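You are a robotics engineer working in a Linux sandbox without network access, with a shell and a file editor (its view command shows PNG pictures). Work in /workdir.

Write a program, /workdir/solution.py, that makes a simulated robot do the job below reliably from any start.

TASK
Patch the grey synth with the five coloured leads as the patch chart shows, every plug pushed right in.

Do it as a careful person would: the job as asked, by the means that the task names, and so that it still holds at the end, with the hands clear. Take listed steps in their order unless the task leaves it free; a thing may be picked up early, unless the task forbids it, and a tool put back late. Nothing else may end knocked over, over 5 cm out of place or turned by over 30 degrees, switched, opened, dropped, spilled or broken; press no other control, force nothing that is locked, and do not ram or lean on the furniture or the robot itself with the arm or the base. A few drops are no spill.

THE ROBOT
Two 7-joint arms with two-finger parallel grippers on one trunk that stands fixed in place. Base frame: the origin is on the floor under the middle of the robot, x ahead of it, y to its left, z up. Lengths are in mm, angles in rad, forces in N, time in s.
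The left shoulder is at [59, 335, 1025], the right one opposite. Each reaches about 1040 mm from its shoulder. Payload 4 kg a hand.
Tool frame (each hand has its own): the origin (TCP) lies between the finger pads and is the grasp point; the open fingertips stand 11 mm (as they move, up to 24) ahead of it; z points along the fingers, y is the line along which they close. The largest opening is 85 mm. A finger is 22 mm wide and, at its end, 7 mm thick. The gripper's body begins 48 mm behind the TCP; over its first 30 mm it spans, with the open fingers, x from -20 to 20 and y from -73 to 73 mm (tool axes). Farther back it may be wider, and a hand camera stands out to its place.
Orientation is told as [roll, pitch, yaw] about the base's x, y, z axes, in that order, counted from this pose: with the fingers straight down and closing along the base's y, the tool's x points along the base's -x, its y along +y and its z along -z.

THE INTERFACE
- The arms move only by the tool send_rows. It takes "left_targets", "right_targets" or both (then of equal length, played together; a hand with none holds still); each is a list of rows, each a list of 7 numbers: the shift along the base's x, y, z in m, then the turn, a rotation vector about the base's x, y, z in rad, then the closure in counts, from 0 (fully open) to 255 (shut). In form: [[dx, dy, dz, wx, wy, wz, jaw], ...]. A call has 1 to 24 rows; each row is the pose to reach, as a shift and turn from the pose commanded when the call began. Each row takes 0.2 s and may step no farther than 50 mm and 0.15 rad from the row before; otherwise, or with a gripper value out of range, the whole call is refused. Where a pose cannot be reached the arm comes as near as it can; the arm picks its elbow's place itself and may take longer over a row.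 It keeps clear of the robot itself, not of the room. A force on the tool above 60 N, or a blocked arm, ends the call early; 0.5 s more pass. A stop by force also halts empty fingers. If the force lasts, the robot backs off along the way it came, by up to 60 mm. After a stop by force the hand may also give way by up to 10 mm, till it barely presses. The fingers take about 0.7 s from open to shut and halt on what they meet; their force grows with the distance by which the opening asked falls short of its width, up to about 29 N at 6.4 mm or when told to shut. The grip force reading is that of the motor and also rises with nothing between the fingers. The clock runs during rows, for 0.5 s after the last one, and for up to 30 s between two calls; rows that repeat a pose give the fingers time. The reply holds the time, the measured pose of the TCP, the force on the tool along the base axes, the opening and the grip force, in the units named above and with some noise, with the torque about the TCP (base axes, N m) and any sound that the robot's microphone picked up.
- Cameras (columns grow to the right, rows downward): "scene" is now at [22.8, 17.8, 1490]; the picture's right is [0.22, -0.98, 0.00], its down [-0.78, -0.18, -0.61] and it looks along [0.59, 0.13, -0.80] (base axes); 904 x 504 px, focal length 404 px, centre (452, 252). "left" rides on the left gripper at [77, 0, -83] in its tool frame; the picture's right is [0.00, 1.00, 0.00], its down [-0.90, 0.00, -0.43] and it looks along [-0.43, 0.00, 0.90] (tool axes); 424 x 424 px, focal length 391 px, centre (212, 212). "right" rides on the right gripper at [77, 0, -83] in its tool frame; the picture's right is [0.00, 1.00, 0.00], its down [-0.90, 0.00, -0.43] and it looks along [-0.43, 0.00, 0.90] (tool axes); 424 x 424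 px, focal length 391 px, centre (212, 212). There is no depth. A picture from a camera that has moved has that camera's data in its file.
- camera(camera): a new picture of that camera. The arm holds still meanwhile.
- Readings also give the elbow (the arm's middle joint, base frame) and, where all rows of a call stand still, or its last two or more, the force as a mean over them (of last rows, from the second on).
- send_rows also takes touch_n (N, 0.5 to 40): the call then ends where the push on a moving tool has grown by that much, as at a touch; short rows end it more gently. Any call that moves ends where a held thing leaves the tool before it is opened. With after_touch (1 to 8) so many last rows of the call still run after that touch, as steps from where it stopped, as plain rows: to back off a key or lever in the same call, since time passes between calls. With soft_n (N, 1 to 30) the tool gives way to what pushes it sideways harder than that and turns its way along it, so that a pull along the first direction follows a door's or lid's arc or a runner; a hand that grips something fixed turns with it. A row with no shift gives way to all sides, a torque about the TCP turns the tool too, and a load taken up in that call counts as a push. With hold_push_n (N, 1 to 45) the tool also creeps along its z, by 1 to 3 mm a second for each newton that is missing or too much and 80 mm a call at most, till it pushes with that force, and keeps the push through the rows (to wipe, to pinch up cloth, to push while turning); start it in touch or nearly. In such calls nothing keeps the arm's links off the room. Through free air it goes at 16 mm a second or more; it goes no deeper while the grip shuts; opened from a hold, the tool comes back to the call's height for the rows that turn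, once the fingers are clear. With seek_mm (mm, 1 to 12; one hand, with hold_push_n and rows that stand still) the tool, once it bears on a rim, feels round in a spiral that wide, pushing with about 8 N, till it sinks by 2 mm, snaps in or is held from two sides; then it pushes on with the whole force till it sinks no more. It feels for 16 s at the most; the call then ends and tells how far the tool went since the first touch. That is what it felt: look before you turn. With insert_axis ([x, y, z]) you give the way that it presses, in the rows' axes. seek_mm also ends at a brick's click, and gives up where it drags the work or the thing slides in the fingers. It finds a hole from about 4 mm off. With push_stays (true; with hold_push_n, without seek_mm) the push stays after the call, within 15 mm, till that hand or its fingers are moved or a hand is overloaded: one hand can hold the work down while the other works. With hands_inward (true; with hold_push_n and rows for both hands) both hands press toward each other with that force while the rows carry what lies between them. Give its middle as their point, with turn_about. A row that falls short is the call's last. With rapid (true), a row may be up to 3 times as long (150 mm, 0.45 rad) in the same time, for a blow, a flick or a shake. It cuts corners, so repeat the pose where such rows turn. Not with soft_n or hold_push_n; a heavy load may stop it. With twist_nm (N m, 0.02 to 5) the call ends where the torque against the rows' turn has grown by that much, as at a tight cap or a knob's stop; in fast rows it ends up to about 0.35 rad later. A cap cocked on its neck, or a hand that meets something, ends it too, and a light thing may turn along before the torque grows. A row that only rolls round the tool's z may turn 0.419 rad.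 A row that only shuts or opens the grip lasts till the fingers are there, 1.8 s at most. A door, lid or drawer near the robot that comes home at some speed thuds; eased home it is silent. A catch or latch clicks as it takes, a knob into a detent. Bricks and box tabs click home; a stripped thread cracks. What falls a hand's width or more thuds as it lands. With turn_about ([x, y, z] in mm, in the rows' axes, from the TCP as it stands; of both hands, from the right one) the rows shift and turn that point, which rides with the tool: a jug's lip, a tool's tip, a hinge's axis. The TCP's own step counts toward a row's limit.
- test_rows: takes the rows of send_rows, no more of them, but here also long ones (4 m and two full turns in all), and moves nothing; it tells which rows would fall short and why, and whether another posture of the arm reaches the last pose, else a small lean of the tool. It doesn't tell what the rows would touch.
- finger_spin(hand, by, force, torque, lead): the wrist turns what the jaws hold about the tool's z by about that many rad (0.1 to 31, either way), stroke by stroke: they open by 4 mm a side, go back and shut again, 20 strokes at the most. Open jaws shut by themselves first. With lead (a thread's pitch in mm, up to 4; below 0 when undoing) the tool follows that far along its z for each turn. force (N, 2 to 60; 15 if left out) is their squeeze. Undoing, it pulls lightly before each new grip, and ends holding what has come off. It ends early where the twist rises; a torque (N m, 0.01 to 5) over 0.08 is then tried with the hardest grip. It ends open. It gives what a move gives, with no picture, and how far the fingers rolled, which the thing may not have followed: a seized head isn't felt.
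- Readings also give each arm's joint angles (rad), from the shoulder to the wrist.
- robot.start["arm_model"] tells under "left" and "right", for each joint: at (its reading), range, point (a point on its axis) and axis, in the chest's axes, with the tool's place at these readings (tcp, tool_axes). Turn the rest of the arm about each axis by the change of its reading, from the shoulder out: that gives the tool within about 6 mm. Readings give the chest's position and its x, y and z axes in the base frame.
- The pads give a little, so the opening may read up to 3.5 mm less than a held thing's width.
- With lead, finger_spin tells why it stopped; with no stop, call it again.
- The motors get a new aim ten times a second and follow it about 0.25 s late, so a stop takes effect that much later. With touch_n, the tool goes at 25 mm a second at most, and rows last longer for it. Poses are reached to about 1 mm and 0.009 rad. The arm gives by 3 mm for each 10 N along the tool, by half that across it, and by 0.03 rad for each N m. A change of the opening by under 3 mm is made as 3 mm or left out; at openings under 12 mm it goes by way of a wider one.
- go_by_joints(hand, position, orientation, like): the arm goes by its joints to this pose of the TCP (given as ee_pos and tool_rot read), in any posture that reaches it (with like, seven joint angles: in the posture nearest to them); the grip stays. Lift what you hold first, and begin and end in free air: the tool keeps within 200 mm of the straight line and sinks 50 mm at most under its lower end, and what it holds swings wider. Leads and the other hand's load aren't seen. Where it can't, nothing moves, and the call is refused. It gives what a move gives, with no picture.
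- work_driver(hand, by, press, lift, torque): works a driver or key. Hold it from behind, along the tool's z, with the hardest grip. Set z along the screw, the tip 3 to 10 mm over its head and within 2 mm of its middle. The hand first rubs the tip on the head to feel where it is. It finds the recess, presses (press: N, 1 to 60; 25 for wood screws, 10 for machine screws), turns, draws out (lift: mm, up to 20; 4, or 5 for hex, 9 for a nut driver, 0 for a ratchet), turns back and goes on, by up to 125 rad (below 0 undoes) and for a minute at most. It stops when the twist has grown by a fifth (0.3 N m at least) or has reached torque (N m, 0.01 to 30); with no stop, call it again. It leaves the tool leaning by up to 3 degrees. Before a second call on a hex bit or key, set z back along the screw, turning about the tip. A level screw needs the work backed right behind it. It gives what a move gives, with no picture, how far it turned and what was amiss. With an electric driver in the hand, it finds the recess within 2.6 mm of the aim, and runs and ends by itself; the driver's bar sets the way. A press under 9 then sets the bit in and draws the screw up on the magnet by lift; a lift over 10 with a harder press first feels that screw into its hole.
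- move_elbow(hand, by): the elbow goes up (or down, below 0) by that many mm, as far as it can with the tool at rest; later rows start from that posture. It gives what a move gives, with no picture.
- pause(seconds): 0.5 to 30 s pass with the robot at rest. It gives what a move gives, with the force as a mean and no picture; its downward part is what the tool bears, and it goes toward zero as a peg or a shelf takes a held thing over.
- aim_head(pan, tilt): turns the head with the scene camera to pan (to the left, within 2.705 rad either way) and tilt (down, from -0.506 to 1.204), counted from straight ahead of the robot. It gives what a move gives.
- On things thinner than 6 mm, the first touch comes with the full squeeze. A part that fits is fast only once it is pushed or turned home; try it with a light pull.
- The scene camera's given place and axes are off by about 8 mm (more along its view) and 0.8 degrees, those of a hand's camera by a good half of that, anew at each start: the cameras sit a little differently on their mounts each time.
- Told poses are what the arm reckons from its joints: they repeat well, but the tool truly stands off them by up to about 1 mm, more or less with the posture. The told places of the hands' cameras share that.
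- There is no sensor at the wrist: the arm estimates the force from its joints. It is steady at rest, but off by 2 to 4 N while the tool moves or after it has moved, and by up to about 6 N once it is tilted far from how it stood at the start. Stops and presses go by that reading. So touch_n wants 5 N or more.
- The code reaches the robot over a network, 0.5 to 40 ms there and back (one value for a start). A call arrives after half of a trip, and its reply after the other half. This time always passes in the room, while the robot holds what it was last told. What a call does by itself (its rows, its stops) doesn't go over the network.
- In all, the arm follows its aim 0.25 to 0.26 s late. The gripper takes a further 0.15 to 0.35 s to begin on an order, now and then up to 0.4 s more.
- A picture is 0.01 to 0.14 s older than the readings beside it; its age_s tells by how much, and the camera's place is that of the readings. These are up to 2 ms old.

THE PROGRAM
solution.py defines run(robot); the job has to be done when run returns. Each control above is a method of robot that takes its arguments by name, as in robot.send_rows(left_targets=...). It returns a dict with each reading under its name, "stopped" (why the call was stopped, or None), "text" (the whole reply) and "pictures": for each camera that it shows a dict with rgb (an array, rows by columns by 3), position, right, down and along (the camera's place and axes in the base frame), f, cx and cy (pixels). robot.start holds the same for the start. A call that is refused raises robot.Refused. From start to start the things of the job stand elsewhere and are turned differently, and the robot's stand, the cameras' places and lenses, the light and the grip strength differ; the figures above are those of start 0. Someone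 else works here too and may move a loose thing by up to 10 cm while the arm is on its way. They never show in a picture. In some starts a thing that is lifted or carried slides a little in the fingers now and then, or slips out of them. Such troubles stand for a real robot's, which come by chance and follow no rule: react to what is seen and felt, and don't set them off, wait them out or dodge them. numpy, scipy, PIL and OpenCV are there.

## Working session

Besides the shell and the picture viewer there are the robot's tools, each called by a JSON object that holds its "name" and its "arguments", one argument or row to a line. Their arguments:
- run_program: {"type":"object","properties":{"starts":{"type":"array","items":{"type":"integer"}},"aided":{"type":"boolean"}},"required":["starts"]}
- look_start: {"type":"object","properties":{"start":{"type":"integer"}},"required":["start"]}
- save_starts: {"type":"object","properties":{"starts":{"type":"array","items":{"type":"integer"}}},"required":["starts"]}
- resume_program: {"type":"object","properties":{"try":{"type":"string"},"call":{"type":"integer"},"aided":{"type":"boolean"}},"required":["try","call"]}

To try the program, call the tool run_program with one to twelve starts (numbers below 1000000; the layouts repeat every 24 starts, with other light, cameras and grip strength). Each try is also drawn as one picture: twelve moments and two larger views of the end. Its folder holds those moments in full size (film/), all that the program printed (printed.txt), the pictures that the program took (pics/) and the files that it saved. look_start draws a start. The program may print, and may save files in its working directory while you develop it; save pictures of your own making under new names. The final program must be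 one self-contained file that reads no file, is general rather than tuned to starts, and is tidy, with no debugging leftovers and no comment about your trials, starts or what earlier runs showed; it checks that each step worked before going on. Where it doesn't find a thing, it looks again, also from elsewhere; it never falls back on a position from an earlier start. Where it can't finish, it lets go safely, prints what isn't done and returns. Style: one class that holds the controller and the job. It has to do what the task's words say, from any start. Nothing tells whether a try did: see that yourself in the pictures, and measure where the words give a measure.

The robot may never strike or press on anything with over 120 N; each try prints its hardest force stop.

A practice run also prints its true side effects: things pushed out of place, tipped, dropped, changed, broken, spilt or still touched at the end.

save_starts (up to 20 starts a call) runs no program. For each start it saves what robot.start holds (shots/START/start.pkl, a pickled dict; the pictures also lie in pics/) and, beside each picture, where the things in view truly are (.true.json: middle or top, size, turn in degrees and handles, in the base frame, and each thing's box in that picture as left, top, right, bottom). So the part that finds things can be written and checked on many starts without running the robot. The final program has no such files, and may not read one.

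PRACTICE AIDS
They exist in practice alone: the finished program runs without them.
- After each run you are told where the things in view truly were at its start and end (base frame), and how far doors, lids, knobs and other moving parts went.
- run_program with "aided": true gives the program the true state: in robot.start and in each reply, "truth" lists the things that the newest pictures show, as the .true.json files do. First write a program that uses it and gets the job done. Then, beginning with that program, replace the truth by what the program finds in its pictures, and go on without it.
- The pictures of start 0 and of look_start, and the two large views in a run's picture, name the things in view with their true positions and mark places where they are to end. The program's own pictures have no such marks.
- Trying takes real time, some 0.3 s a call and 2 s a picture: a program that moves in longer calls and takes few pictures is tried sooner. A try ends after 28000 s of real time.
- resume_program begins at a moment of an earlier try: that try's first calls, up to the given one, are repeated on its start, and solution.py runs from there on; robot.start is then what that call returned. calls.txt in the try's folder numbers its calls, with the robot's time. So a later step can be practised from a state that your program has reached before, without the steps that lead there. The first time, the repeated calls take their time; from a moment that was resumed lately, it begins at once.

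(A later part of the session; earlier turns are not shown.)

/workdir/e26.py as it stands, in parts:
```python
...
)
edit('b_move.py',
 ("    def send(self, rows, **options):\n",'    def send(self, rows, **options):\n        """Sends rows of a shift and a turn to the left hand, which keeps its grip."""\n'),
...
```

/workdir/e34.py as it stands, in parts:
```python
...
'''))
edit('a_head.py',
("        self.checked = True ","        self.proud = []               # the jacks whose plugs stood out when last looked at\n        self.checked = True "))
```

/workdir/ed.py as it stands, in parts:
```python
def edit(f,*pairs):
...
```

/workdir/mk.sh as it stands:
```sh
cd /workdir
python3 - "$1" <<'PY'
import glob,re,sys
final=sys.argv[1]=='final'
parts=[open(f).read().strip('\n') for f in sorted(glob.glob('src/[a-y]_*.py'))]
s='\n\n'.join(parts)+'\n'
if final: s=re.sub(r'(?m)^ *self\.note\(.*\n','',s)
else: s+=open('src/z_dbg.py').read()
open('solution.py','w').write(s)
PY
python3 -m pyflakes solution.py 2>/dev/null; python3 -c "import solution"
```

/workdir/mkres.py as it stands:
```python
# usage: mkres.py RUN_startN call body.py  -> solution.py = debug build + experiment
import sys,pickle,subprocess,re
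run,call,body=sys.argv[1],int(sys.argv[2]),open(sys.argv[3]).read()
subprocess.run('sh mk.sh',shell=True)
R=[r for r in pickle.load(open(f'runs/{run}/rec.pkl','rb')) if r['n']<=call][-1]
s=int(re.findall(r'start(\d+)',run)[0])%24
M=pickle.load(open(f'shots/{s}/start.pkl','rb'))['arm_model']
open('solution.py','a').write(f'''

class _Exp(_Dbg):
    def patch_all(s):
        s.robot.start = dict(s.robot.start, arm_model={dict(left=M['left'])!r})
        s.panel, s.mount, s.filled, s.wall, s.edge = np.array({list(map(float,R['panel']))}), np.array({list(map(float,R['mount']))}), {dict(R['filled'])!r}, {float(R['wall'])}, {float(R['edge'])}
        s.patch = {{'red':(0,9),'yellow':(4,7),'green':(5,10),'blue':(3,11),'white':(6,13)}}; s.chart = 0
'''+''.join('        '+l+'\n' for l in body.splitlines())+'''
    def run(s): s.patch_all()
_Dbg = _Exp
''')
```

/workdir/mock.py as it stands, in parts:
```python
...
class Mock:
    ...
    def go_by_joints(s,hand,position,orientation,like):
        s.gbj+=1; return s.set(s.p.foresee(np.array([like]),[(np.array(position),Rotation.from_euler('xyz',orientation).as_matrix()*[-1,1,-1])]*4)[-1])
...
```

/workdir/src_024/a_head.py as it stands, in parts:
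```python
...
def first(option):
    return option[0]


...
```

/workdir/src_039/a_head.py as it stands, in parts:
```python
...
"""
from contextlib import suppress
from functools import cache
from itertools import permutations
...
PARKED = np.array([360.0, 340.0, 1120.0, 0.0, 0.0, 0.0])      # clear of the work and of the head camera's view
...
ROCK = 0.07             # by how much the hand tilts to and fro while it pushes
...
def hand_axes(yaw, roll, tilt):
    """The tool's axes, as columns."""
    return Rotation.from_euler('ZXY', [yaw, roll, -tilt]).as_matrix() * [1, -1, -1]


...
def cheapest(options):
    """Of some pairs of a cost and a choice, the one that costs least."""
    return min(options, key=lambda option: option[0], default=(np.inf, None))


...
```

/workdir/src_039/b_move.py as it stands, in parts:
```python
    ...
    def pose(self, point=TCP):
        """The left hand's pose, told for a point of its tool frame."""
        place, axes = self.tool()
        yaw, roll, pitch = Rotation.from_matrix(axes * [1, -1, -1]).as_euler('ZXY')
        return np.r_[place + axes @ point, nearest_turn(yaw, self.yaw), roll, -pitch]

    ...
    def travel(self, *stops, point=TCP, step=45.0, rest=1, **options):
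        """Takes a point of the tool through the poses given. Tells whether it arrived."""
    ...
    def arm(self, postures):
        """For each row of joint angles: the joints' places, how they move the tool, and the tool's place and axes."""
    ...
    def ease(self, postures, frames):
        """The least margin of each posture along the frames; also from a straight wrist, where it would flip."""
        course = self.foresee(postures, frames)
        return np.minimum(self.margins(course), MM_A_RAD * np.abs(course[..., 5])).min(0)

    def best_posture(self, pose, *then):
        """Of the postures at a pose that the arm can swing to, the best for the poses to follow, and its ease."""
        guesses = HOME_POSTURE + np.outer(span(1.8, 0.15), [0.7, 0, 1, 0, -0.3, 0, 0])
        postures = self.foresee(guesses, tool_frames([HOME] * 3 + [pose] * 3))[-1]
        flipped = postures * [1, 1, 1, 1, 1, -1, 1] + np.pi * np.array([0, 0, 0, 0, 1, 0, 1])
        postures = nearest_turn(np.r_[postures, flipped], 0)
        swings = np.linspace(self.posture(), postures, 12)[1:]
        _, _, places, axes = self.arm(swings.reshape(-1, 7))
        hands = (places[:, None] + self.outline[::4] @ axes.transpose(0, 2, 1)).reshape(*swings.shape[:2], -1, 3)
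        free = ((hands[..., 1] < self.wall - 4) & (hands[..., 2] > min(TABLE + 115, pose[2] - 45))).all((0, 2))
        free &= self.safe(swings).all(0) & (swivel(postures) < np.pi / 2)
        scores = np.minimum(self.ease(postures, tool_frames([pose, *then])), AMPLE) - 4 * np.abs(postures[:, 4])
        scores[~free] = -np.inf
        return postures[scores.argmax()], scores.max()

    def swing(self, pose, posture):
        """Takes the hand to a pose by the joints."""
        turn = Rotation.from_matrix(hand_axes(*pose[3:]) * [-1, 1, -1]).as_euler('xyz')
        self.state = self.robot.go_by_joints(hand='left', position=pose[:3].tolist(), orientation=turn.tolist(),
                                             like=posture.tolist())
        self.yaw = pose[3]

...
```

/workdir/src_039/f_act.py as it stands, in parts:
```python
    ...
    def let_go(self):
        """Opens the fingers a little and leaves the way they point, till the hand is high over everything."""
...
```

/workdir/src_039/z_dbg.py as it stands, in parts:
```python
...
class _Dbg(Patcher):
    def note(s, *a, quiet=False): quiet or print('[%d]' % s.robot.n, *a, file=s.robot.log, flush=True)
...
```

{"name": "run_program", "arguments": {
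  "starts": [240002,240009,240010,240011,240012,240013,240014,240015,240016,240017,240018,240019]
}}

```text
start 240002: the program ran to its end; ended at 873 s after 415 calls; force stops 0; side effects: none; picture: runs/039_start240002/film.png
truly, at the start (base frame, mm): green patch lead middle [613.0, 293.0, 733.0]; green plug middle [703.0, 319.0, 736.0], turned -86.0 degrees; green plug middle [706.0, 277.0, 736.0], turned -86.0 degrees; red patch lead middle [463.0, 219.0, 733.0]; red plug middle [557.0, 223.0, 736.0], turned -101.0 degrees; red plug middle [549.0, 181.0, 736.0], turned -101.0 degrees; white patch lead middle [490.0, 142.0, 733.0]; white plug middle [583.0, 137.0, 736.0], turned -106.0 degrees; white plug middle [572.0, 96.0, 736.0], turned -106.0 degrees; yellow patch lead middle [488.0, 61.0, 733.0]; yellow plug middle [581.0, 46.0, 736.0], turned -112.0 degrees; yellow plug middle [565.0, 7.0, 736.0], turned -112.0 degrees; blue patch lead middle [504.0, -106.0, 733.0]; blue plug middle [590.0, -68.0, 736.0], turned -79.0 degrees; blue plug middle [598.0, -109.0, 736.0], turned -79.0 degrees; model head middle [511.0, -256.0, 740.0], turned -60.0 degrees
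truly, at the end (base frame, mm): green patch lead middle [608.0, -2.0, 761.0]; green plug middle [683.0, 49.0, 767.0], turned -76.0 degrees; green plug middle [697.0, -7.0, 802.0], turned -76.0 degrees; red patch lead middle [578.0, 112.0, 765.0]; red plug middle [650.0, 177.0, 802.0], turned -76.0 degrees; red plug middle [674.0, 85.0, 767.0], turned -76.0 degrees; white patch lead middle [626.0, -77.0, 774.0]; white plug middle [711.0, -62.0, 767.0], turned -76.0 degrees; white plug middle [706.0, -43.0, 802.0], turned 104.0 degrees; yellow patch lead middle [593.0, 70.0, 764.0]; yellow plug middle [655.0, 159.0, 767.0], turned -76.0 degrees; yellow plug middle [688.0, 30.0, 802.0], turned -76.0 degrees; blue patch lead middle [601.0, 25.0, 760.0]; blue plug middle [678.0, 67.0, 802.0], turned -76.0 degrees; blue plug middle [692.0, 12.0, 767.0], turned -76.0 degrees; model hip block middle [515.0, -360.0, 742.0], turned -78.0 degrees
filled 10 time 872.8 attempts 11

start 240009: the program ran to its end; ended at 923 s after 432 calls; force stops 0; side effects: none; picture: runs/039_start240009/film.png
truly, at the start (base frame, mm): green patch lead middle [464.0, 277.0, 733.0]; green plug middle [545.0, 324.0, 736.0], turned -73.0 degrees; green plug middle [557.0, 284.0, 736.0], turned -73.0 degrees; red patch lead middle [458.0, 194.0, 734.0]; red plug middle [541.0, 240.0, 736.0], turned -74.0 degrees; red plug middle [551.0, 200.0, 736.0], turned -75.0 degrees; white patch lead middle [472.0, 137.0, 734.0]; white plug middle [566.0, 131.0, 736.0], turned -102.0 degrees; white plug middle [553.0, 92.0, 736.0], turned -104.0 degrees; yellow patch lead middle [475.0, 40.0, 733.0]; yellow plug middle [569.0, 41.0, 736.0], turned -102.0 degrees; yellow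 plug middle [560.0, 0.0, 736.0], turned -102.0 degrees; blue patch lead middle [474.0, -95.0, 733.0]; blue plug middle [567.0, -81.0, 736.0], turned -95.0 degrees; blue plug middle [563.0, -123.0, 736.0], turned -95.0 degrees; model head middle [511.0, -256.0, 740.0], turned -60.0 degrees
truly, at the end (base frame, mm): green patch lead middle [577.0, 71.0, 766.0]; green plug middle [668.0, 85.0, 767.0], turned -100.0 degrees; green plug middle [658.0, 29.0, 802.0], turned -100.0 degrees; red patch lead middle [603.0, 189.0, 790.0]; red plug middle [675.0, 122.0, 767.0], turned -101.0 degrees; red plug middle [692.0, 215.0, 802.0], turned 80.0 degrees; white patch lead middle [564.0, -4.0, 775.0]; white plug middle [648.0, -28.0, 767.0], turned -100.0 degrees; white plug middle [651.0, -9.0, 802.0], turned 80.0 degrees; yellow patch lead middle [594.0, 141.0, 784.0]; yellow plug middle [665.0, 66.0, 802.0], turned 79.0 degrees; yellow plug middle [689.0, 197.0, 767.0], turned -100.0 degrees; blue patch lead middle [579.0, 91.0, 769.0]; blue plug middle [661.0, 47.0, 767.0], turned 79.0 degrees; blue plug middle [672.0, 104.0, 802.0], turned -101.0 degrees; model hip block middle [515.0, -360.0, 742.0], turned -78.0 degrees
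filled 10 time 923.1 attempts 11

start 240010: the program ran to its end; ended at 863 s after 415 calls; force stops 0; side effects: none; picture: runs/039_start240010/film.png
truly, at the start (base frame, mm): green patch lead middle [577.0, 432.0, 733.0]; green plug middle [644.0, 498.0, 736.0], turned -58.0 degrees; green plug middle [666.0, 462.0, 736.0], turned -58.0 degrees; red patch lead middle [422.0, 302.0, 733.0]; red plug middle [512.0, 330.0, 736.0], turned -86.0 degrees; red plug middle [515.0, 288.0, 736.0], turned -86.0 degrees; white patch lead middle [452.0, 242.0, 733.0]; white plug middle [546.0, 247.0, 736.0], turned -99.0 degrees; white plug middle [539.0, 206.0, 736.0], turned -99.0 degrees; yellow patch lead middle [426.0, 108.0, 733.0]; yellow plug middle [512.0, 145.0, 736.0], turned -80.0 degrees; yellow plug middle [520.0, 104.0, 736.0], turned -80.0 degrees; blue patch lead middle [557.0, -6.0, 733.0]; blue plug middle [651.0, -13.0, 736.0], turned -108.0 degrees; blue plug middle [638.0, -53.0, 736.0], turned -108.0 degrees; model head middle [461.0, -155.0, 740.0], turned -60.0 degrees
truly, at the end (base frame, mm): green patch lead middle [583.0, 108.0, 764.0]; green plug middle [654.0, 165.0, 767.0], turned -70.0 degrees; green plug middle [673.0, 112.0, 802.0], turned -70.0 degrees; red patch lead middle [545.0, 223.0, 790.0]; red plug middle [641.0, 201.0, 767.0], turned -70.0 degrees; red plug middle [610.0, 291.0, 802.0], turned 109.0 degrees; white patch lead middle [607.0, 37.0, 775.0]; white plug middle [692.0, 58.0, 767.0], turned -70.0 degrees; white plug middle [686.0, 76.0, 802.0], turned 110.0 degrees; yellow patch lead middle [561.0, 177.0, 785.0]; yellow plug middle [660.0, 148.0, 802.0], turned 109.0 degrees;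 yellow plug middle [616.0, 273.0, 767.0], turned -70.0 degrees; blue patch lead middle [574.0, 133.0, 763.0]; blue plug middle [648.0, 183.0, 802.0], turned -71.0 degrees; blue plug middle [667.0, 130.0, 767.0], turned -70.0 degrees; model hip block middle [465.0, -260.0, 742.0], turned -78.0 degrees
filled 10 time 863.4 attempts 11

start 240011: the program ran to its end; ended at 932 s after 443 calls; force stops 0; side effects: none; picture: runs/039_start240011/film.png
truly, at the start (base frame, mm): green patch lead middle [415.0, 434.0, 733.0]; green plug middle [508.0, 421.0, 736.0], turned -110.0 degrees; green plug middle [493.0, 382.0, 736.0], turned -110.0 degrees; red patch lead middle [567.0, 458.0, 733.0]; red plug middle [661.0, 448.0, 736.0], turned -109.0 degrees; red plug middle [647.0, 409.0, 736.0], turned -109.0 degrees; white patch lead middle [430.0, 223.0, 733.0]; white plug middle [521.0, 245.0, 736.0], turned -89.0 degrees; white plug middle [522.0, 203.0, 736.0], turned -89.0 degrees; yellow patch lead middle [405.0, 116.0, 733.0]; yellow plug middle [497.0, 139.0, 736.0], turned -89.0 degrees; yellow plug middle [498.0, 97.0, 736.0], turned -89.0 degrees; blue patch lead middle [466.0, -39.0, 733.0]; blue plug middle [544.0, 14.0, 736.0], turned -69.0 degrees; blue plug middle [559.0, -25.0, 736.0], turned -69.0 degrees; model head middle [461.0, -155.0, 740.0], turned -60.0 degrees
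truly, at the end (base frame, mm): green patch lead middle [519.0, 158.0, 765.0]; green plug middle [611.0, 179.0, 767.0], turned -99.0 degrees; green plug middle [602.0, 123.0, 802.0], turned -99.0 degrees; red patch lead middle [539.0, 278.0, 766.0]; red plug middle [631.0, 310.0, 802.0], turned -99.0 degrees; red plug middle [617.0, 217.0, 767.0], turned -99.0 degrees; white patch lead middle [510.0, 86.0, 774.0]; white plug middle [594.0, 66.0, 767.0], turned -99.0 degrees; white plug middle [597.0, 85.0, 802.0], turned 81.0 degrees; yellow patch lead middle [535.0, 231.0, 766.0]; yellow plug middle [628.0, 292.0, 767.0], turned -98.0 degrees; yellow plug middle [608.0, 160.0, 802.0], turned -99.0 degrees; blue patch lead middle [528.0, 194.0, 777.0]; blue plug middle [605.0, 142.0, 767.0], turned -99.0 degrees; blue plug middle [614.0, 198.0, 802.0], turned 81.0 degrees; model hip block middle [465.0, -260.0, 742.0], turned -78.0 degrees
filled 10 time 932.1 attempts 11

start 240012: the program ran to its end; ended at 937 s after 437 calls; force stops 0; side effects: none; picture: runs/039_start240012/film.png
truly, at the start (base frame, mm): green patch lead middle [566.0, 461.0, 733.0]; green plug middle [654.0, 492.0, 736.0], turned -83.0 degrees; green plug middle [659.0, 450.0, 736.0], turned -83.0 degrees; red patch lead middle [466.0, 386.0, 733.0]; red plug middle [558.0, 407.0, 736.0], turned -90.0 degrees; red plug middle [558.0, 365.0, 736.0], turned -90.0 degrees; white patch lead middle [512.0, 323.0, 733.0]; white plug middle [605.0, 335.0, 736.0], turned -95.0 degrees; white plug middle [601.0, 293.0, 736.0], turned -95.0 degrees; yellow patch lead middle [506.0, 222.0, 733.0]; yellow plug middle [599.0, 231.0, 736.0], turned -98.0 degrees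; yellow plug middle [594.0, 189.0, 736.0], turned -97.0 degrees; blue patch lead middle [499.0, 44.0, 733.0]; blue plug middle [593.0, 50.0, 736.0], turned -100.0 degrees; blue plug middle [586.0, 9.0, 736.0], turned -100.0 degrees; model head middle [461.0, -156.0, 740.0], turned -60.0 degrees
truly, at the end (base frame, mm): green patch lead middle [560.0, 209.0, 783.0]; green plug middle [644.0, 180.0, 802.0], turned 86.0 degrees; green plug middle [649.0, 236.0, 767.0], turned -94.0 degrees; red patch lead middle [571.0, 333.0, 789.0]; red plug middle [651.0, 274.0, 767.0], turned -94.0 degrees; red plug middle [658.0, 369.0, 802.0], turned 86.0 degrees; white patch lead middle [555.0, 144.0, 764.0]; white plug middle [642.0, 142.0, 802.0], turned -94.0 degrees; white plug middle [640.0, 123.0, 767.0], turned -94.0 degrees; yellow patch lead middle [568.0, 284.0, 782.0]; yellow plug middle [647.0, 217.0, 802.0], turned 86.0 degrees; yellow plug middle [657.0, 350.0, 767.0], turned -94.0 degrees; blue patch lead middle [561.0, 232.0, 767.0]; blue plug middle [646.0, 199.0, 767.0], turned 86.0 degrees; blue plug middle [650.0, 255.0, 802.0], turned -94.0 degrees; model hip block middle [465.0, -260.0, 742.0], turned -78.0 degrees
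filled 10 time 937.3 attempts 11

start 240013: the program ran to its end; ended at 898 s after 422 calls; force stops 0; side effects: none; picture: runs/039_start240013/film.png
truly, at the start (base frame, mm): green patch lead middle [591.0, 366.0, 733.0]; green plug middle [676.0, 406.0, 736.0], turned -78.0 degrees; green plug middle [685.0, 365.0, 736.0], turned -78.0 degrees; red patch lead middle [525.0, 209.0, 733.0]; red plug middle [601.0, 263.0, 736.0], turned -68.0 degrees; red plug middle [617.0, 224.0, 736.0], turned -68.0 degrees; white patch lead middle [484.0, 87.0, 734.0]; white plug middle [553.0, 151.0, 736.0], turned -58.0 degrees; white plug middle [574.0, 115.0, 736.0], turned -63.0 degrees; yellow patch lead middle [538.0, 50.0, 733.0]; yellow plug middle [632.0, 55.0, 736.0], turned -100.0 degrees; yellow plug middle [625.0, 13.0, 736.0], turned -100.0 degrees; blue patch lead middle [612.0, -125.0, 733.0]; blue plug middle [705.0, -136.0, 736.0], turned -110.0 degrees; blue plug middle [691.0, -175.0, 736.0], turned -110.0 degrees; black piano key middle [527.0, -696.0, 744.0], turned -93.0 degrees
truly, at the end (base frame, mm): green patch lead middle [606.0, 105.0, 762.0]; green plug middle [696.0, 123.0, 767.0], turned -101.0 degrees; green plug middle [686.0, 67.0, 802.0], turned -100.0 degrees; red patch lead middle [631.0, 228.0, 789.0]; red plug middle [703.0, 160.0, 767.0], turned -101.0 degrees; red plug middle [721.0, 253.0, 802.0], turned 79.0 degrees; white patch lead middle [593.0, 41.0, 765.0]; white plug middle [679.0, 29.0, 802.0], turned -100.0 degrees; white plug middle [676.0, 11.0, 767.0], turned -101.0 degrees; yellow patch lead middle [623.0, 180.0, 765.0]; yellow plug middle [717.0, 235.0, 767.0], turned -100.0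 degrees; yellow plug middle [693.0, 104.0, 802.0], turned -101.0 degrees; blue patch lead middle [611.0, 131.0, 762.0]; blue plug middle [700.0, 141.0, 802.0], turned -101.0 degrees; blue plug middle [689.0, 85.0, 767.0], turned -101.0 degrees; model hip block middle [515.0, -360.0, 742.0], turned -78.0 degrees
filled 10 time 898.0 attempts 11

start 240014: the program ran to its end; ended at 876 s after 416 calls; force stops 0; side effects: none; picture: runs/039_start240014/film.png
truly, at the start (base frame, mm): green patch lead middle [573.0, 322.0, 733.0]; green plug middle [665.0, 340.0, 736.0], turned -92.0 degrees; green plug middle [663.0, 298.0, 736.0], turned -92.0 degrees; red patch lead middle [474.0, 236.0, 733.0]; red plug middle [568.0, 235.0, 736.0], turned -104.0 degrees; red plug middle [558.0, 194.0, 736.0], turned -104.0 degrees; white patch lead middle [470.0, 102.0, 733.0]; white plug middle [561.0, 125.0, 736.0], turned -89.0 degrees; white plug middle [562.0, 83.0, 736.0], turned -89.0 degrees; yellow patch lead middle [524.0, 32.0, 733.0]; yellow plug middle [618.0, 39.0, 736.0], turned -99.0 degrees; yellow plug middle [612.0, -2.0, 736.0], turned -99.0 degrees; blue patch lead middle [448.0, -52.0, 733.0]; blue plug middle [536.0, -17.0, 736.0], turned -82.0 degrees; blue plug middle [542.0, -59.0, 736.0], turned -82.0 degrees; model head middle [511.0, -256.0, 740.0], turned -60.0 degrees
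truly, at the end (base frame, mm): green patch lead middle [564.0, 76.0, 764.0]; green plug middle [651.0, 107.0, 767.0], turned -90.0 degrees; green plug middle [651.0, 50.0, 802.0], turned -90.0 degrees; red patch lead middle [566.0, 197.0, 789.0]; red plug middle [650.0, 145.0, 767.0], turned -90.0 degrees; red plug middle [650.0, 240.0, 802.0], turned 90.0 degrees; white patch lead middle [565.0, 8.0, 764.0]; white plug middle [651.0, 12.0, 802.0], turned -90.0 degrees; white plug middle [651.0, -7.0, 767.0], turned -90.0 degrees; yellow patch lead middle [566.0, 150.0, 784.0]; yellow plug middle [650.0, 88.0, 802.0], turned 90.0 degrees; yellow plug middle [650.0, 221.0, 767.0], turned -89.0 degrees; blue patch lead middle [562.0, 98.0, 769.0]; blue plug middle [651.0, 69.0, 767.0], turned 90.0 degrees; blue plug middle [650.0, 126.0, 802.0], turned -90.0 degrees; model hip block middle [515.0, -360.0, 742.0], turned -78.0 degrees
filled 10 time 875.6 attempts 11

start 240015: the program ran to its end; ended at 931 s after 449 calls; force stops 0; side effects: none; picture: runs/039_start240015/film.png
truly, at the start (base frame, mm): green patch lead middle [435.0, 286.0, 733.0]; green plug middle [520.0, 324.0, 736.0], turned -79.0 degrees; green plug middle [528.0, 283.0, 736.0], turned -79.0 degrees; red patch lead middle [545.0, 263.0, 735.0]; red plug middle [638.0, 260.0, 736.0], turned -105.0 degrees; red plug middle [627.0, 219.0, 736.0], turned -105.0 degrees; white patch lead middle [533.0, 183.0, 733.0]; white plug middle [621.0, 151.0, 736.0], turned -122.0 degrees; white plug middle [599.0, 116.0, 736.0], turned -122.0 degrees; yellow patch lead middle [492.0, 60.0, 733.0]; yellow plug middle [585.0, 42.0, 736.0], turned -114.0 degrees; yellow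 plug middle [568.0, 4.0, 736.0], turned -114.0 degrees; blue patch lead middle [620.0, -36.0, 733.0]; blue plug middle [714.0, -48.0, 736.0], turned -115.0 degrees; blue plug middle [696.0, -86.0, 736.0], turned -115.0 degrees; model head middle [511.0, -255.0, 740.0], turned -60.0 degrees
truly, at the end (base frame, mm): green patch lead middle [604.0, 107.0, 762.0]; green plug middle [687.0, 142.0, 767.0], turned -85.0 degrees; green plug middle [692.0, 85.0, 802.0], turned -85.0 degrees; red patch lead middle [599.0, 227.0, 788.0]; red plug middle [684.0, 180.0, 767.0], turned -85.0 degrees; red plug middle [676.0, 274.0, 802.0], turned 95.0 degrees; white patch lead middle [609.0, 37.0, 764.0]; white plug middle [695.0, 47.0, 802.0], turned -85.0 degrees; white plug middle [697.0, 28.0, 767.0], turned -85.0 degrees; yellow patch lead middle [601.0, 177.0, 784.0]; yellow plug middle [689.0, 123.0, 802.0], turned 95.0 degrees; yellow plug middle [678.0, 255.0, 767.0], turned -85.0 degrees; blue patch lead middle [601.0, 128.0, 767.0]; blue plug middle [691.0, 104.0, 767.0], turned 95.0 degrees; blue plug middle [686.0, 161.0, 802.0], turned -85.0 degrees; model hip block middle [515.0, -360.0, 742.0], turned -78.0 degrees
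filled 10 time 931.4 attempts 12

start 240016: the program ran to its end; ended at 888 s after 416 calls; force stops 0; side effects: none; picture: runs/039_start240016/film.png
truly, at the start (base frame, mm): green patch lead middle [573.0, 386.0, 733.0]; green plug middle [666.0, 375.0, 736.0], turned -109.0 degrees; green plug middle [652.0, 335.0, 736.0], turned -109.0 degrees; red patch lead middle [462.0, 271.0, 733.0]; red plug middle [553.0, 245.0, 736.0], turned -119.0 degrees; red plug middle [532.0, 209.0, 736.0], turned -119.0 degrees; white patch lead middle [438.0, 120.0, 733.0]; white plug middle [530.0, 136.0, 736.0], turned -93.0 degrees; white plug middle [529.0, 94.0, 736.0], turned -93.0 degrees; yellow patch lead middle [561.0, -124.0, 733.0]; yellow plug middle [627.0, -57.0, 736.0], turned -58.0 degrees; yellow plug middle [650.0, -93.0, 736.0], turned -58.0 degrees; blue patch lead middle [467.0, -146.0, 733.0]; blue plug middle [531.0, -78.0, 736.0], turned -56.0 degrees; blue plug middle [554.0, -113.0, 736.0], turned -57.0 degrees; lamp arm middle [559.0, -237.0, 759.0], turned -100.0 degrees
truly, at the end (base frame, mm): green patch lead middle [514.0, 98.0, 761.0]; green plug middle [598.0, 134.0, 767.0], turned -89.0 degrees; green plug middle [600.0, 77.0, 802.0], turned -88.0 degrees; red patch lead middle [508.0, 215.0, 774.0]; red plug middle [595.0, 267.0, 802.0], turned -89.0 degrees; red plug middle [597.0, 172.0, 767.0], turned -89.0 degrees; white patch lead middle [514.0, 32.0, 764.0]; white plug middle [601.0, 39.0, 802.0], turned -89.0 degrees; white plug middle [601.0, 20.0, 767.0], turned -88.0 degrees; yellow patch lead middle [511.0, 179.0, 776.0]; yellow plug middle [595.0, 247.0, 767.0], turned -88.0 degrees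; yellow plug middle [599.0, 115.0, 802.0], turned -89.0 degrees; blue patch lead middle [514.0, 121.0, 769.0]; blue plug middle [599.0, 96.0, 767.0], turned -89.0 degrees; blue plug middle [598.0, 152.0, 802.0], turned -88.0 degrees; patch synth middle [659.0, 145.0, 780.0], turned -89.0 degrees
filled 10 time 888.4 attempts 10

start 240017: the program ran to its end; ended at 839 s after 402 calls; force stops 0; side effects: none; picture: runs/039_start240017/film.png
truly, at the start (base frame, mm): green patch lead middle [504.0, 467.0, 733.0]; green plug middle [597.0, 471.0, 736.0], turned -100.0 degrees; green plug middle [590.0, 429.0, 736.0], turned -100.0 degrees; red patch lead middle [486.0, 385.0, 733.0]; red plug middle [574.0, 352.0, 736.0], turned -124.0 degrees; red plug middle [550.0, 317.0, 736.0], turned -124.0 degrees; white patch lead middle [469.0, 188.0, 733.0]; white plug middle [544.0, 246.0, 736.0], turned -66.0 degrees; white plug middle [560.0, 207.0, 736.0], turned -66.0 degrees; yellow patch lead middle [520.0, 173.0, 733.0]; yellow plug middle [613.0, 159.0, 736.0], turned -111.0 degrees; yellow plug middle [597.0, 121.0, 736.0], turned -112.0 degrees; blue patch lead middle [533.0, 14.0, 733.0]; blue plug middle [613.0, 64.0, 736.0], turned -72.0 degrees; blue plug middle [626.0, 24.0, 736.0], turned -71.0 degrees; model head middle [511.0, -156.0, 740.0], turned -60.0 degrees
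truly, at the end (base frame, mm): green patch lead middle [608.0, 176.0, 783.0]; green plug middle [690.0, 142.0, 802.0], turned 82.0 degrees; green plug middle [698.0, 198.0, 767.0], turned -97.0 degrees; red patch lead middle [624.0, 296.0, 766.0]; red plug middle [715.0, 330.0, 802.0], turned -98.0 degrees; red plug middle [703.0, 236.0, 767.0], turned -98.0 degrees; white patch lead middle [599.0, 101.0, 775.0]; white plug middle [683.0, 85.0, 767.0], turned -98.0 degrees; white plug middle [685.0, 104.0, 802.0], turned 82.0 degrees; yellow patch lead middle [622.0, 256.0, 765.0]; yellow plug middle [713.0, 311.0, 767.0], turned -97.0 degrees; yellow plug middle [695.0, 179.0, 802.0], turned -98.0 degrees; blue patch lead middle [613.0, 207.0, 761.0]; blue plug middle [700.0, 217.0, 802.0], turned -98.0 degrees; blue plug middle [693.0, 160.0, 767.0], turned -97.0 degrees; model hip block middle [515.0, -260.0, 742.0], turned -78.0 degrees
filled 10 time 839.4 attempts 10

start 240018: the program ran to its end; ended at 867 s after 416 calls; force stops 0; side effects: none; picture: runs/039_start240018/film.png
truly, at the start (base frame, mm): green patch lead middle [612.0, 479.0, 733.0]; green plug middle [706.0, 477.0, 736.0], turned -104.0 degrees; green plug middle [696.0, 436.0, 736.0], turned -104.0 degrees; red patch lead middle [464.0, 318.0, 733.0]; red plug middle [557.0, 327.0, 736.0], turned -98.0 degrees; red plug middle [552.0, 285.0, 736.0], turned -98.0 degrees; white patch lead middle [456.0, 226.0, 733.0]; white plug middle [548.0, 246.0, 736.0], turned -90.0 degrees; white plug middle [548.0, 204.0, 736.0], turned -90.0 degrees; yellow patch lead middle [457.0, 108.0, 733.0]; yellow plug middle [547.0, 137.0, 736.0], turned -85.0 degrees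; yellow plug middle [550.0, 95.0, 736.0], turned -85.0 degrees; blue patch lead middle [534.0, -31.0, 733.0]; blue plug middle [626.0, -13.0, 736.0], turned -92.0 degrees; blue plug middle [624.0, -55.0, 736.0], turned -92.0 degrees; model head middle [511.0, -155.0, 740.0], turned -60.0 degrees
truly, at the end (base frame, mm): green patch lead middle [588.0, 107.0, 783.0]; green plug middle [678.0, 101.0, 802.0], turned 101.0 degrees; green plug middle [667.0, 157.0, 767.0], turned -79.0 degrees; red patch lead middle [563.0, 221.0, 777.0]; red plug middle [641.0, 287.0, 802.0], turned -79.0 degrees; red plug middle [659.0, 194.0, 767.0], turned -79.0 degrees; white patch lead middle [601.0, 42.0, 764.0]; white plug middle [685.0, 63.0, 802.0], turned -79.0 degrees; white plug middle [689.0, 45.0, 767.0], turned -79.0 degrees; yellow patch lead middle [577.0, 181.0, 773.0]; yellow plug middle [670.0, 138.0, 802.0], turned 101.0 degrees; yellow plug middle [644.0, 268.0, 767.0], turned -79.0 degrees; blue patch lead middle [583.0, 137.0, 762.0]; blue plug middle [663.0, 175.0, 802.0], turned -79.0 degrees; blue plug middle [674.0, 119.0, 767.0], turned -79.0 degrees; model hip block middle [515.0, -260.0, 742.0], turned -78.0 degrees
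filled 10 time 867.1 attempts 11

start 240019: the program ran to its end; ended at 940 s after 437 calls; force stops 0; side effects: none; picture: runs/039_start240019/film.png
truly, at the start (base frame, mm): green patch lead middle [516.0, 381.0, 733.0]; green plug middle [605.0, 353.0, 736.0], turned -120.0 degrees; green plug middle [584.0, 317.0, 736.0], turned -120.0 degrees; red patch lead middle [429.0, 256.0, 733.0]; red plug middle [522.0, 243.0, 736.0], turned -111.0 degrees; red plug middle [507.0, 204.0, 736.0], turned -111.0 degrees; white patch lead middle [450.0, 86.0, 733.0]; white plug middle [536.0, 125.0, 736.0], turned -78.0 degrees; white plug middle [544.0, 84.0, 736.0], turned -78.0 degrees; yellow patch lead middle [454.0, 8.0, 733.0]; yellow plug middle [542.0, 40.0, 736.0], turned -83.0 degrees; yellow plug middle [547.0, -2.0, 736.0], turned -83.0 degrees; blue patch lead middle [568.0, -125.0, 733.0]; blue plug middle [662.0, -127.0, 736.0], turned -104.0 degrees; blue plug middle [651.0, -168.0, 736.0], turned -104.0 degrees; model head middle [461.0, -256.0, 740.0], turned -60.0 degrees
truly, at the end (base frame, mm): green patch lead middle [505.0, 83.0, 778.0]; green plug middle [586.0, 38.0, 802.0], turned 88.0 degrees; green plug middle [588.0, 94.0, 767.0], turned -92.0 degrees; red patch lead middle [507.0, 189.0, 788.0]; red plug middle [590.0, 133.0, 767.0], turned -92.0 degrees; red plug middle [593.0, 227.0, 802.0], turned 88.0 degrees; white patch lead middle [498.0, -1.0, 764.0]; white plug middle [585.0, 0.0, 802.0], turned -92.0 degrees; white plug middle [584.0, -19.0, 767.0], turned -92.0 degrees; yellow patch lead middle [505.0, 137.0, 773.0]; yellow plug middle [592.0, 208.0, 767.0], turned -92.0 degrees; yellow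 plug middle [587.0, 76.0, 802.0], turned -92.0 degrees; blue patch lead middle [502.0, 94.0, 765.0]; blue plug middle [587.0, 57.0, 767.0], turned 88.0 degrees; blue plug middle [589.0, 114.0, 802.0], turned -92.0 degrees; model hip block middle [465.0, -360.0, 742.0], turned -78.0 degrees
filled 10 time 940.4 attempts 11
```

```bash
cd /workdir && cat > un.sh <<'EOF'
# usage: un.sh RUN : the unusual events of a batch
for d in runs/$1_*; do echo "## $d probes $(grep -c ' probe ' $d/log.txt)"; grep -E "\] +elbow|ROCK CUT|NOT ARR|stalled|stopped|leant|again|Trace|unsettled|heard|no jacks|lay$|\] end" $d/log.txt | grep -v -E "^\[[1-6]\] " | cut -c1-150; done
EOF
sh un.sh 039
```

```text
## runs/039_start240002 probes 10
[242] == yellow lay
[353]    elbow -6 -> -21 1
[415] end 872.8 real 926 elbow -102 10
## runs/039_start240009 probes 10
[306]    elbow -49 -> -52 1
[328] == white lay
[432] end 923.1 real 908 elbow -133 10
## runs/039_start240010 probes 10
[246] == yellow lay
[354]    elbow -13 -> -13 0
[415] end 863.4 real 916 elbow -108 10
## runs/039_start240011 probes 10
[49]    elbow -40 -> -51 3
[127]    elbow -38 -> -51 3
[204]    elbow -44 -> -56 2
[280]    elbow -45 -> -56 2
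[340] == white lay
[412]    elbow -47 -> -51 3
[443] end 932.1 real 940 elbow -121 10
## runs/039_start240012 probes 10
[194]    elbow -55 -> -56 2
[232]    elbow -52 -> -56 2
[256] == yellow lay
[297]    elbow -44 -> -45 1
[374]    elbow -58 -> -59 1
[410]    elbow -47 -> -56 2
[437] end 937.3 real 915 elbow -128 10
## runs/039_start240013 probes 10
[120]    elbow -25 -> -56 2
[267]    elbow -49 -> -59 1
[302]    elbow -57 -> -57 1
[324] == white lay
[421] end 898.0 real 893 elbow -130 10
## runs/039_start240014 probes 10
[320] == white lay
[416] end 875.6 real 880 elbow -129 10
## runs/039_start240015 probes 10
[194]    elbow -50 -> -50 4
[255] == white lay
[277] == red lay
[388]    elbow -39 -> -59 1
[424]    elbow -46 -> -46 2
[449] end 931.4 real 930 elbow -118 10
## runs/039_start240016 probes 10
[194]    elbow 23 -> 6 6
[235]    elbow -56 -> -59 1
[350]    elbow 46 -> -44 4
[388]    elbow -23 -> -23 0
[413]    elbow 28 -> 28 0
[414]    elbow 45 -> 38 1
[415]    NOT ARRIVED [ 360.  340. 1120.    0.    0.    0.] [ 415.6   196.   1031.      0.01   -0.01    0.35] [-0.69  0.04 -1.19  1.96 -2.88 -0.88  2.5
[415] end 888.4 real 892 elbow -95 10
## runs/039_start240017 probes 11
[49]    elbow -57 -> -58 1
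[121]    elbow -57 -> -57 1
[247]    NOT ARRIVED [688.24 314.09 920.    -0.13   0.     0.25] [689.   314.   924.5   -0.13   0.     0.26] [ 0.08  0.68  0.13  1.32 -0.14  0.9   0.2
[342]    elbow -57 -> -59 1
[402] end 839.4 real 857 elbow -165 10
## runs/039_start240018 probes 10
[244] == yellow lay
[281]    elbow -33 -> -56 2
[355]    elbow -39 -> -59 1
[416] end 867.1 real 860 elbow -143 10
## runs/039_start240019 probes 10
[128]    elbow -57 -> -59 1
[278]    elbow 30 -> -33 4
[338] == white lay
[437] end 940.4 real 904 elbow -96 10
```

```bash
cd /workdir && grep -E "^ *\[(39[89]|4[01][0-9])\]" runs/039_start240016/log.txt | grep -v -E " push | probe " | cut -c1-260; grep -E "^ *\[(17[0-9]|18[0-9]|19[0-9]|20[0-9])\]" runs/039_start240016/log.txt | grep -v -E "plan cost" | cut -c1-200
```

```text
[403]    posture -18 -> 19 [ 0.05  0.58 -0.35  2.42 -0.68 -0.62  0.41]
[406]    posture 22 -> 33 [ 0.55  0.66 -0.2   2.34 -0.93 -0.77  0.28]
[409]    posture 37 -> 59 [ 0.79  0.73 -0.21  2.04 -1.38 -0.76  0.59]
[412]    follow [ 0.32 -0.09  0.26] [0.26 0.51 0.28 0.19 0.21 1.26]
[412] inspect w13:0.0 w6:-0.5 g10:0.0 g5:-0.5 b11:0.0 b3:-0.5 y7:-0.2 y4:-0.5 r9:-0.5 r0:-0.5
[413]    posture -25 -> 65 [-0.05 -0.03 -0.01  1.65 -0.    1.52  0.04]
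[413]    elbow 28 -> 28 0
[414]    MISPREDICTED [ 0.11 -0.   -0.38  1.98 -2.93 -0.87  2.53] [-0.85  0.08 -1.39  1.96 -2.81 -0.89  2.43]
[414]    elbow 45 -> 38 1
[415]    NOT ARRIVED [ 360.  340. 1120.    0.    0.    0.] [ 415.6   196.   1031.      0.01   -0.01    0.35] [-0.69  0.04 -1.19  1.96 -2.88 -0.88  2.5 ] [61.9, 344.0, 1445.2]
[415] end 888.4 real 892 elbow -95 10
[176] loose R(-67, 76, -30) R(-103, 54, -31) Y(200, -13, 30) Y(237, -34, 30) B(219, 85, 32) B(255, 63, 32)
[176] == blue 11 (219, 85, 32) room 28 landing [241. 105. 360.]
[176]    posture -26 -> 2 [ 1.19  0.9   0.46  1.21 -0.    1.06 -1.47]
[179] close [((218, 84, 32), 1.0, 28), ((254, 62, 32), 0.99, 10)] 1
[184] down [-0.73 -0.11  0.26 -0.01  0.   -0.  ] [ 0.4 -1.5 -0.4]
[186] shut 12.0
[194]    follow [ 0.14 -0.13  0.06] [0.09 0.06 0.09 0.06 0.12]
[194]    elbow 23 -> 6 6
[206]  probe 0.0 0.0 0.26 [ 5.04 -0.51 -0.77] [-3.9  1.7  2.3] roll -0.52
[207]  push 12.0 [ 9.03 -0.78 -0.65] [-5.4  1.8  2.1] 
[208]  push 12.0 [ 9.65 -0.55 -0.28] [-5.   3.5  0.9] 
[209]  push 16.0 [10.27 -0.57 -0.51] [-9.9  3.5  2.8] 
```

```bash
cd /workdir && cat > t_ref.py <<'EOF'
import glob,re
tot=0
for d in sorted(glob.glob('runs/03[2369]_*')):
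    calls={int(l.split()[0]):l.split()[3] for l in open(d+'/calls.txt') if l[0].isdigit()}
    L=open(d+'/log.txt').read().splitlines()
    for i,l in enumerate(L):
        m=re.match(r'\[(\d+)\] +posture (-?\d+) -> (-?\d+)',l)
        if m and int(m[3])>int(m[2]):
            tot+=1
            if calls.get(int(m[1])+1)!='go_by_joints' or re.match(r'\[%s\] +elbow'%m[1],L[i+1]): print(d,l[:100],'| NOT' if any('NOT ARR' in x for x in L[i+1:i+5]) else '')
        elif m and int(m[3])<0: print('poor',d,l[:100],'| NOT' if any('NOT ARR' in x for x in L[i+1:i+5]) else '')
print(tot)
EOF
python3 t_ref.py; sed -n 408,418p runs/039_start240016/calls.txt; cat > /tmp/body.py <<'EOF'
s.let_go()
s.note(s.pose(), s.posture())
posture, score = s.best_posture(PARKED)
sw = np.linspace(s.posture()[0], posture, 12)
s.note(posture, score); s.note(s.arm(sw)[2].round())
try: s.swing(PARKED, posture)
except s.robot.Refused as e: s.note('refused', str(e))
EOF
python3 mkres.py 039_start240016 412 /tmp/body.py
```

```text
poor runs/032_start1072 [16]    posture 16 -> -999 [ 0.74  0.72 -0.18  2.05  1.43  0.89 -2.63] 
poor runs/032_start150001 [14]    posture 21 -> -999 [ 0.69  0.77 -0.1   1.88  1.46  0.77 -2.42] 
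poor runs/032_start150001 [431]    posture -158 -> -999 [ 0.93  1.47 -0.39 -0.24  1.02  1.94 -0.39] | NOT
poor runs/032_start150076 [14]    posture 16 -> -999 [ 0.67  0.76 -0.09  1.92  1.46  0.78 -2.46] 
poor runs/032_start150126 [16]    posture 24 -> -999 [ 0.74  0.72 -0.16  2.04  1.46  0.86 -2.61] 
poor runs/032_start2408 [20]    posture 39 -> -999 [ 0.2   0.3  -0.27  2.07  2.05  0.5  -2.28] 
poor runs/033_start150251 [18]    posture 13 -> -999 [ 0.61  0.67 -0.11  2.22  1.75  0.77 -2.76] 
poor runs/033_start150251 [22]    posture 33 -> -999 [-0.05  0.16 -0.34  2.27  2.4   0.42 -2.55] 
poor runs/033_start150276 [23]    posture 42 -> -999 [ 0.24  0.28 -0.34  2.1   1.96  0.58 -2.24] 
poor runs/033_start150326 [15]    posture 49 -> -999 [ 0.71  0.77 -0.14  1.88  1.37  0.86 -2.46] 
poor runs/033_start150376 [15]    posture 16 -> -999 [ 0.73  0.72 -0.17  2.06  1.44  0.88 -2.63] 
poor runs/033_start150426 [20]    posture 46 -> -999 [ 0.07  0.26 -0.19  2.11  2.4   0.37 -2.52] 
poor runs/033_start150501 [22]    posture 47 -> -999 [ 0.18  0.31 -0.23  2.05  2.12  0.45 -2.31] 
poor runs/036_start200008 [14]    posture 9 -> -999 [ 0.73  0.72 -0.18  2.06  1.43  0.89 -2.63] 
poor runs/036_start200017 [17]    posture 24 -> -999 [ 0.69  0.76 -0.1   1.9   1.47  0.78 -2.45] 
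poor runs/036_start200017 [21]    posture 48 -> -999 [ 0.17  0.33 -0.12  2.    2.27  0.35 -2.41] 
poor runs/036_start200019 [21]    posture 22 -> -999 [ 0.74  0.72 -0.15  2.04  1.5   0.84 -2.6 ] 
poor runs/036_start200020 [14]    posture 23 -> -999 [ 0.67  0.75 -0.1   1.92  1.46  0.79 -2.47] 
poor runs/039_start240011 [19]    posture 12 -> -999 [ 0.61  0.67 -0.12  2.22  1.75  0.77 -2.77] 
poor runs/039_start240011 [23]    posture 29 -> -999 [-0.08  0.13 -0.39  2.3   2.39  0.43 -2.55] 
poor runs/039_start240012 [21]    posture 40 -> -999 [ 0.23  0.24 -0.42  2.18  1.92  0.64 -2.26] 
runs/039_start240013 [7]    posture 49 -> 50 [-0.34  0.04 -0.8   2.18  0.93  0.27 -1.09] 
poor runs/039_start240015 [25]    posture 38 -> -999 [ 0.52  0.41 -0.39  1.91  1.67  0.83 -2.09] 
poor runs/039_start240016 [16]    posture 16 -> -999 [ 0.73  0.72 -0.17  2.05  1.44  0.88 -2.63] 
runs/039_start240016 [413]    posture -25 -> 65 [-0.05 -0.03 -0.01  1.65 -0.    1.52  0.04] | NOT
863
408 879.1 s send_rows
409 879.1 s camera
410 881.1 s go_by_joints
411 882.5 s send_rows
412 882.5 s camera
413 884.6 s send_rows
414 887.2 s send_rows
415 888.4 s go_by_joints
```

{"name": "resume_program", "arguments": {
  "try": "039_start240016",
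  "call": 412
}}

```text
start 240016: the program ran to its end; ended at 892 s after 2 calls; force stops 0; side effects: none; picture: runs/040_start240016/film.png
truly, at the start (base frame, mm): green patch lead middle [573.0, 386.0, 733.0]; green plug middle [666.0, 375.0, 736.0], turned -109.0 degrees; green plug middle [652.0, 335.0, 736.0], turned -109.0 degrees; red patch lead middle [462.0, 271.0, 733.0]; red plug middle [553.0, 245.0, 736.0], turned -119.0 degrees; red plug middle [532.0, 209.0, 736.0], turned -119.0 degrees; white patch lead middle [438.0, 120.0, 733.0]; white plug middle [530.0, 136.0, 736.0], turned -93.0 degrees; white plug middle [529.0, 94.0, 736.0], turned -93.0 degrees; yellow patch lead middle [561.0, -124.0, 733.0]; yellow plug middle [627.0, -57.0, 736.0], turned -58.0 degrees; yellow plug middle [650.0, -93.0, 736.0], turned -58.0 degrees; blue patch lead middle [467.0, -146.0, 733.0]; blue plug middle [531.0, -78.0, 736.0], turned -56.0 degrees; blue plug middle [554.0, -113.0, 736.0], turned -57.0 degrees; lamp arm middle [559.0, -237.0, 759.0], turned -100.0 degrees
truly, at the end (base frame, mm): green patch lead middle [514.0, 98.0, 761.0]; green plug middle [598.0, 134.0, 767.0], turned -89.0 degrees; green plug middle [600.0, 77.0, 802.0], turned -88.0 degrees; red patch lead middle [508.0, 215.0, 774.0]; red plug middle [595.0, 267.0, 802.0], turned -89.0 degrees; red plug middle [597.0, 172.0, 767.0], turned -89.0 degrees; white patch lead middle [514.0, 32.0, 764.0]; white plug middle [601.0, 39.0, 802.0], turned -89.0 degrees; white plug middle [601.0, 20.0, 767.0], turned -88.0 degrees; yellow patch lead middle [511.0, 179.0, 776.0]; yellow plug middle [595.0, 247.0, 767.0], turned -88.0 degrees; yellow plug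 middle [599.0, 115.0, 802.0], turned -89.0 degrees; blue patch lead middle [514.0, 121.0, 769.0]; blue plug middle [599.0, 96.0, 767.0], turned -89.0 degrees; blue plug middle [598.0, 152.0, 802.0], turned -88.0 degrees; model hip block middle [465.0, -360.0, 742.0], turned -78.0 degrees
filled 10 time 891.5 attempts 0
```

```bash
cd /workdir && cat runs/040_*/log.txt | cut -c1-420
```

```text
[1] [483.5   16.2  920.1    0.02  -0.01   0.78] [[ 0.82  0.5  -0.24  2.04 -1.68 -0.76  0.9 ]]
[1] [-0.05 -0.03 -0.01  1.65 -0.    1.52  0.04] 64.9991428637691
[1] [[ 483.   16.  920.]
 [ 514.  -24.  951.]
 [ 534.  -51.  988.]
 [ 543.  -64. 1023.]
 [ 543.  -61. 1051.]
 [ 536.  -43. 1071.]
 [ 523.   -8. 1081.]
 [ 506.   42. 1085.]
 [ 484.  106. 1086.]
 [ 454.  181. 1090.]
 [ 413.  261. 1100.]
 [ 360.  340. 1120.]]
   [2] JOINTS OFF [-0.05 -0.03 -0.01  1.65 -0.    1.52  0.04] [ 0.15 -0.01  0.15  0.01  0.   -0.   -0.  ]
[2] end 891.5 real 4 elbow -310 10
```

```bash
cd /workdir && cat > /tmp/e4.py <<'EOF'
from ed import edit
edit('b_move.py',
("""    def best_posture(self, pose, *then):
        \"\"\"Of the postures at a pose that the arm can swing to, the best for the poses to follow, and its ease.\"\"\"
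""", """    def better_postures(self, least, pose, *then):
        \"\"\"The postures at a pose that the arm can swing to, with more ease for the poses to follow; the best first.\"\"\"
"""),
("""        scores[~free] = -np.inf
        return postures[scores.argmax()], scores.max()
""", """        self.note('   posture', round(least), '->', round(scores[free].max(initial=-999)))
        return [postures[index] for index in np.argsort(-scores) if free[index] and scores[index] > least]
"""),
(("""        \"\"\"Takes the hand to a pose by the joints.\"\"\"""", """    def shift_elbow"""),
"""        \"\"\"Takes the hand to a pose by the joints. Tells whether the robot would.\"\"\"
        turn = Rotation.from_matrix(hand_axes(*pose[3:]) * [-1, 1, -1]).as_euler('xyz')
        try:
            self.state = self.robot.go_by_joints(hand='left', position=pose[:3].tolist(), orientation=turn.tolist(),
                                                 like=posture.tolist())
        except self.robot.Refused:
            self.note('   REFUSED', pose, posture)
            return False
        self.yaw = pose[3]
        return True

"""),
("""        with suppress(self.robot.Refused):
            for posture in cheapest(options)[1]:
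                self.swing(pose, posture)
""", """        for posture in cheapest(options)[1]:
            if not self.swing(pose, posture):
                break
"""),
(("""            posture, score = self.best_posture""", """        return self.travel(pose, rest=3)"""),
"""            for posture in self.better_postures(as_it_is, pose, *then):
                if self.swing(pose, posture):
                    break
"""),
)
edit('a_head.py', ("from contextlib import suppress\n", ""))
EOF
PYTHONPATH=/workdir python3 /tmp/e4.py && sh mk.sh && sed -n '/def better_postures/,$p' src/b_move.py; grep -n suppress src/*.py
```

```text
    def better_postures(self, least, pose, *then):
        """The postures at a pose that the arm can swing to, with more ease for the poses to follow; the best first."""
        guesses = HOME_POSTURE + np.outer(span(1.8, 0.15), [0.7, 0, 1, 0, -0.3, 0, 0])
        postures = self.foresee(guesses, tool_frames([HOME] * 3 + [pose] * 3))[-1]
        flipped = postures * [1, 1, 1, 1, 1, -1, 1] + np.pi * np.array([0, 0, 0, 0, 1, 0, 1])
        postures = nearest_turn(np.r_[postures, flipped], 0)
        swings = np.linspace(self.posture(), postures, 12)[1:]
        _, _, places, axes = self.arm(swings.reshape(-1, 7))
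        hands = (places[:, None] + self.outline[::4] @ axes.transpose(0, 2, 1)).reshape(*swings.shape[:2], -1, 3)
        free = ((hands[..., 1] < self.wall - 4) & (hands[..., 2] > min(TABLE + 115, pose[2] - 45))).all((0, 2))
        free &= self.safe(swings).all(0) & (swivel(postures) < np.pi / 2)
        scores = np.minimum(self.ease(postures, tool_frames([pose, *then])), AMPLE) - 4 * np.abs(postures[:, 4])
        self.note('   posture', round(least), '->', round(scores[free].max(initial=-999)))
        return [postures[index] for index in np.argsort(-scores) if free[index] and scores[index] > least]

    def swing(self, pose, posture):
        """Takes the hand to a pose by the joints. Tells whether the robot would."""
        turn = Rotation.from_matrix(hand_axes(*pose[3:]) * [-1, 1, -1]).as_euler('xyz')
        try:
            self.state = self.robot.go_by_joints(hand='left', position=pose[:3].tolist(), orientation=turn.tolist(),
                                                 like=posture.tolist())
        except self.robot.Refused:
            self.note('   REFUSED', pose, posture)
            return False
        self.yaw = pose[3]
        return True

    def shift_elbow(self, frames):
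        """With the tool at rest, moves the elbow in small steps to where it suits the tool frames to follow."""
        pose, idle = self.pose(), np.linalg.svd(self.arm(self.posture())[1][0])[0][:, -1]
        options = []
        for step in (idle, -idle):
            way = self.posture()
            while len(way) < 10 and self.safe(way).all() and swivel(way[-1]) <= max(swivel(way[0]), np.pi / 2):
                options.append((3 * len(way) - min(self.ease(way[-1:], frames)[0], AMPLE), way[1:]))
                way = np.r_[way, self.foresee(way[-1:] + 0.25 * unit(step), frames[:1])[0]]
                step = way[-1] - way[-2]
        self.note('   elbow', round(options[0][0]), '->', round(cheapest(options)[0]), n := len(cheapest(options)[1]), quiet=not n and options[0][0] < -30)
        for posture in cheapest(options)[1]:
            if not self.swing(pose, posture):
                break

    def fly(self, pose, *then):
        """Takes the empty hand to a pose, if need be in a new posture that suits the poses to follow."""
        as_it_is = self.ease(self.posture(), tool_frames([self.pose(), pose, *then]))[0]
        if as_it_is < AMPLE - 15:
            for posture in self.better_postures(as_it_is, pose, *then):
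                if self.swing(pose, posture):
                    break
        return self.travel(pose, rest=3)

    def clear_the_stage(self):
        """Parks the right hand and takes the left one home, where its camera is on the far side."""
        shift = (np.array([380, -400, 1120]) - self.tool('right')[0]) / 1000
        count = 1 + int(np.linalg.norm(shift) / 0.045)
        self.state = self.robot.send_rows(
            right_targets=[[*map(float, shift * k / count), 0, 0, 0, OPEN] for k in range(1, count + 1)])
        self.travel(np.r_[HOME[:3], self.pose()[3:]])
        self.swing(HOME, HOME_POSTURE)

src/z_dbg.py:4:np.set_printoptions(precision=2, suppress=True, linewidth=220, legacy='1.25')
```

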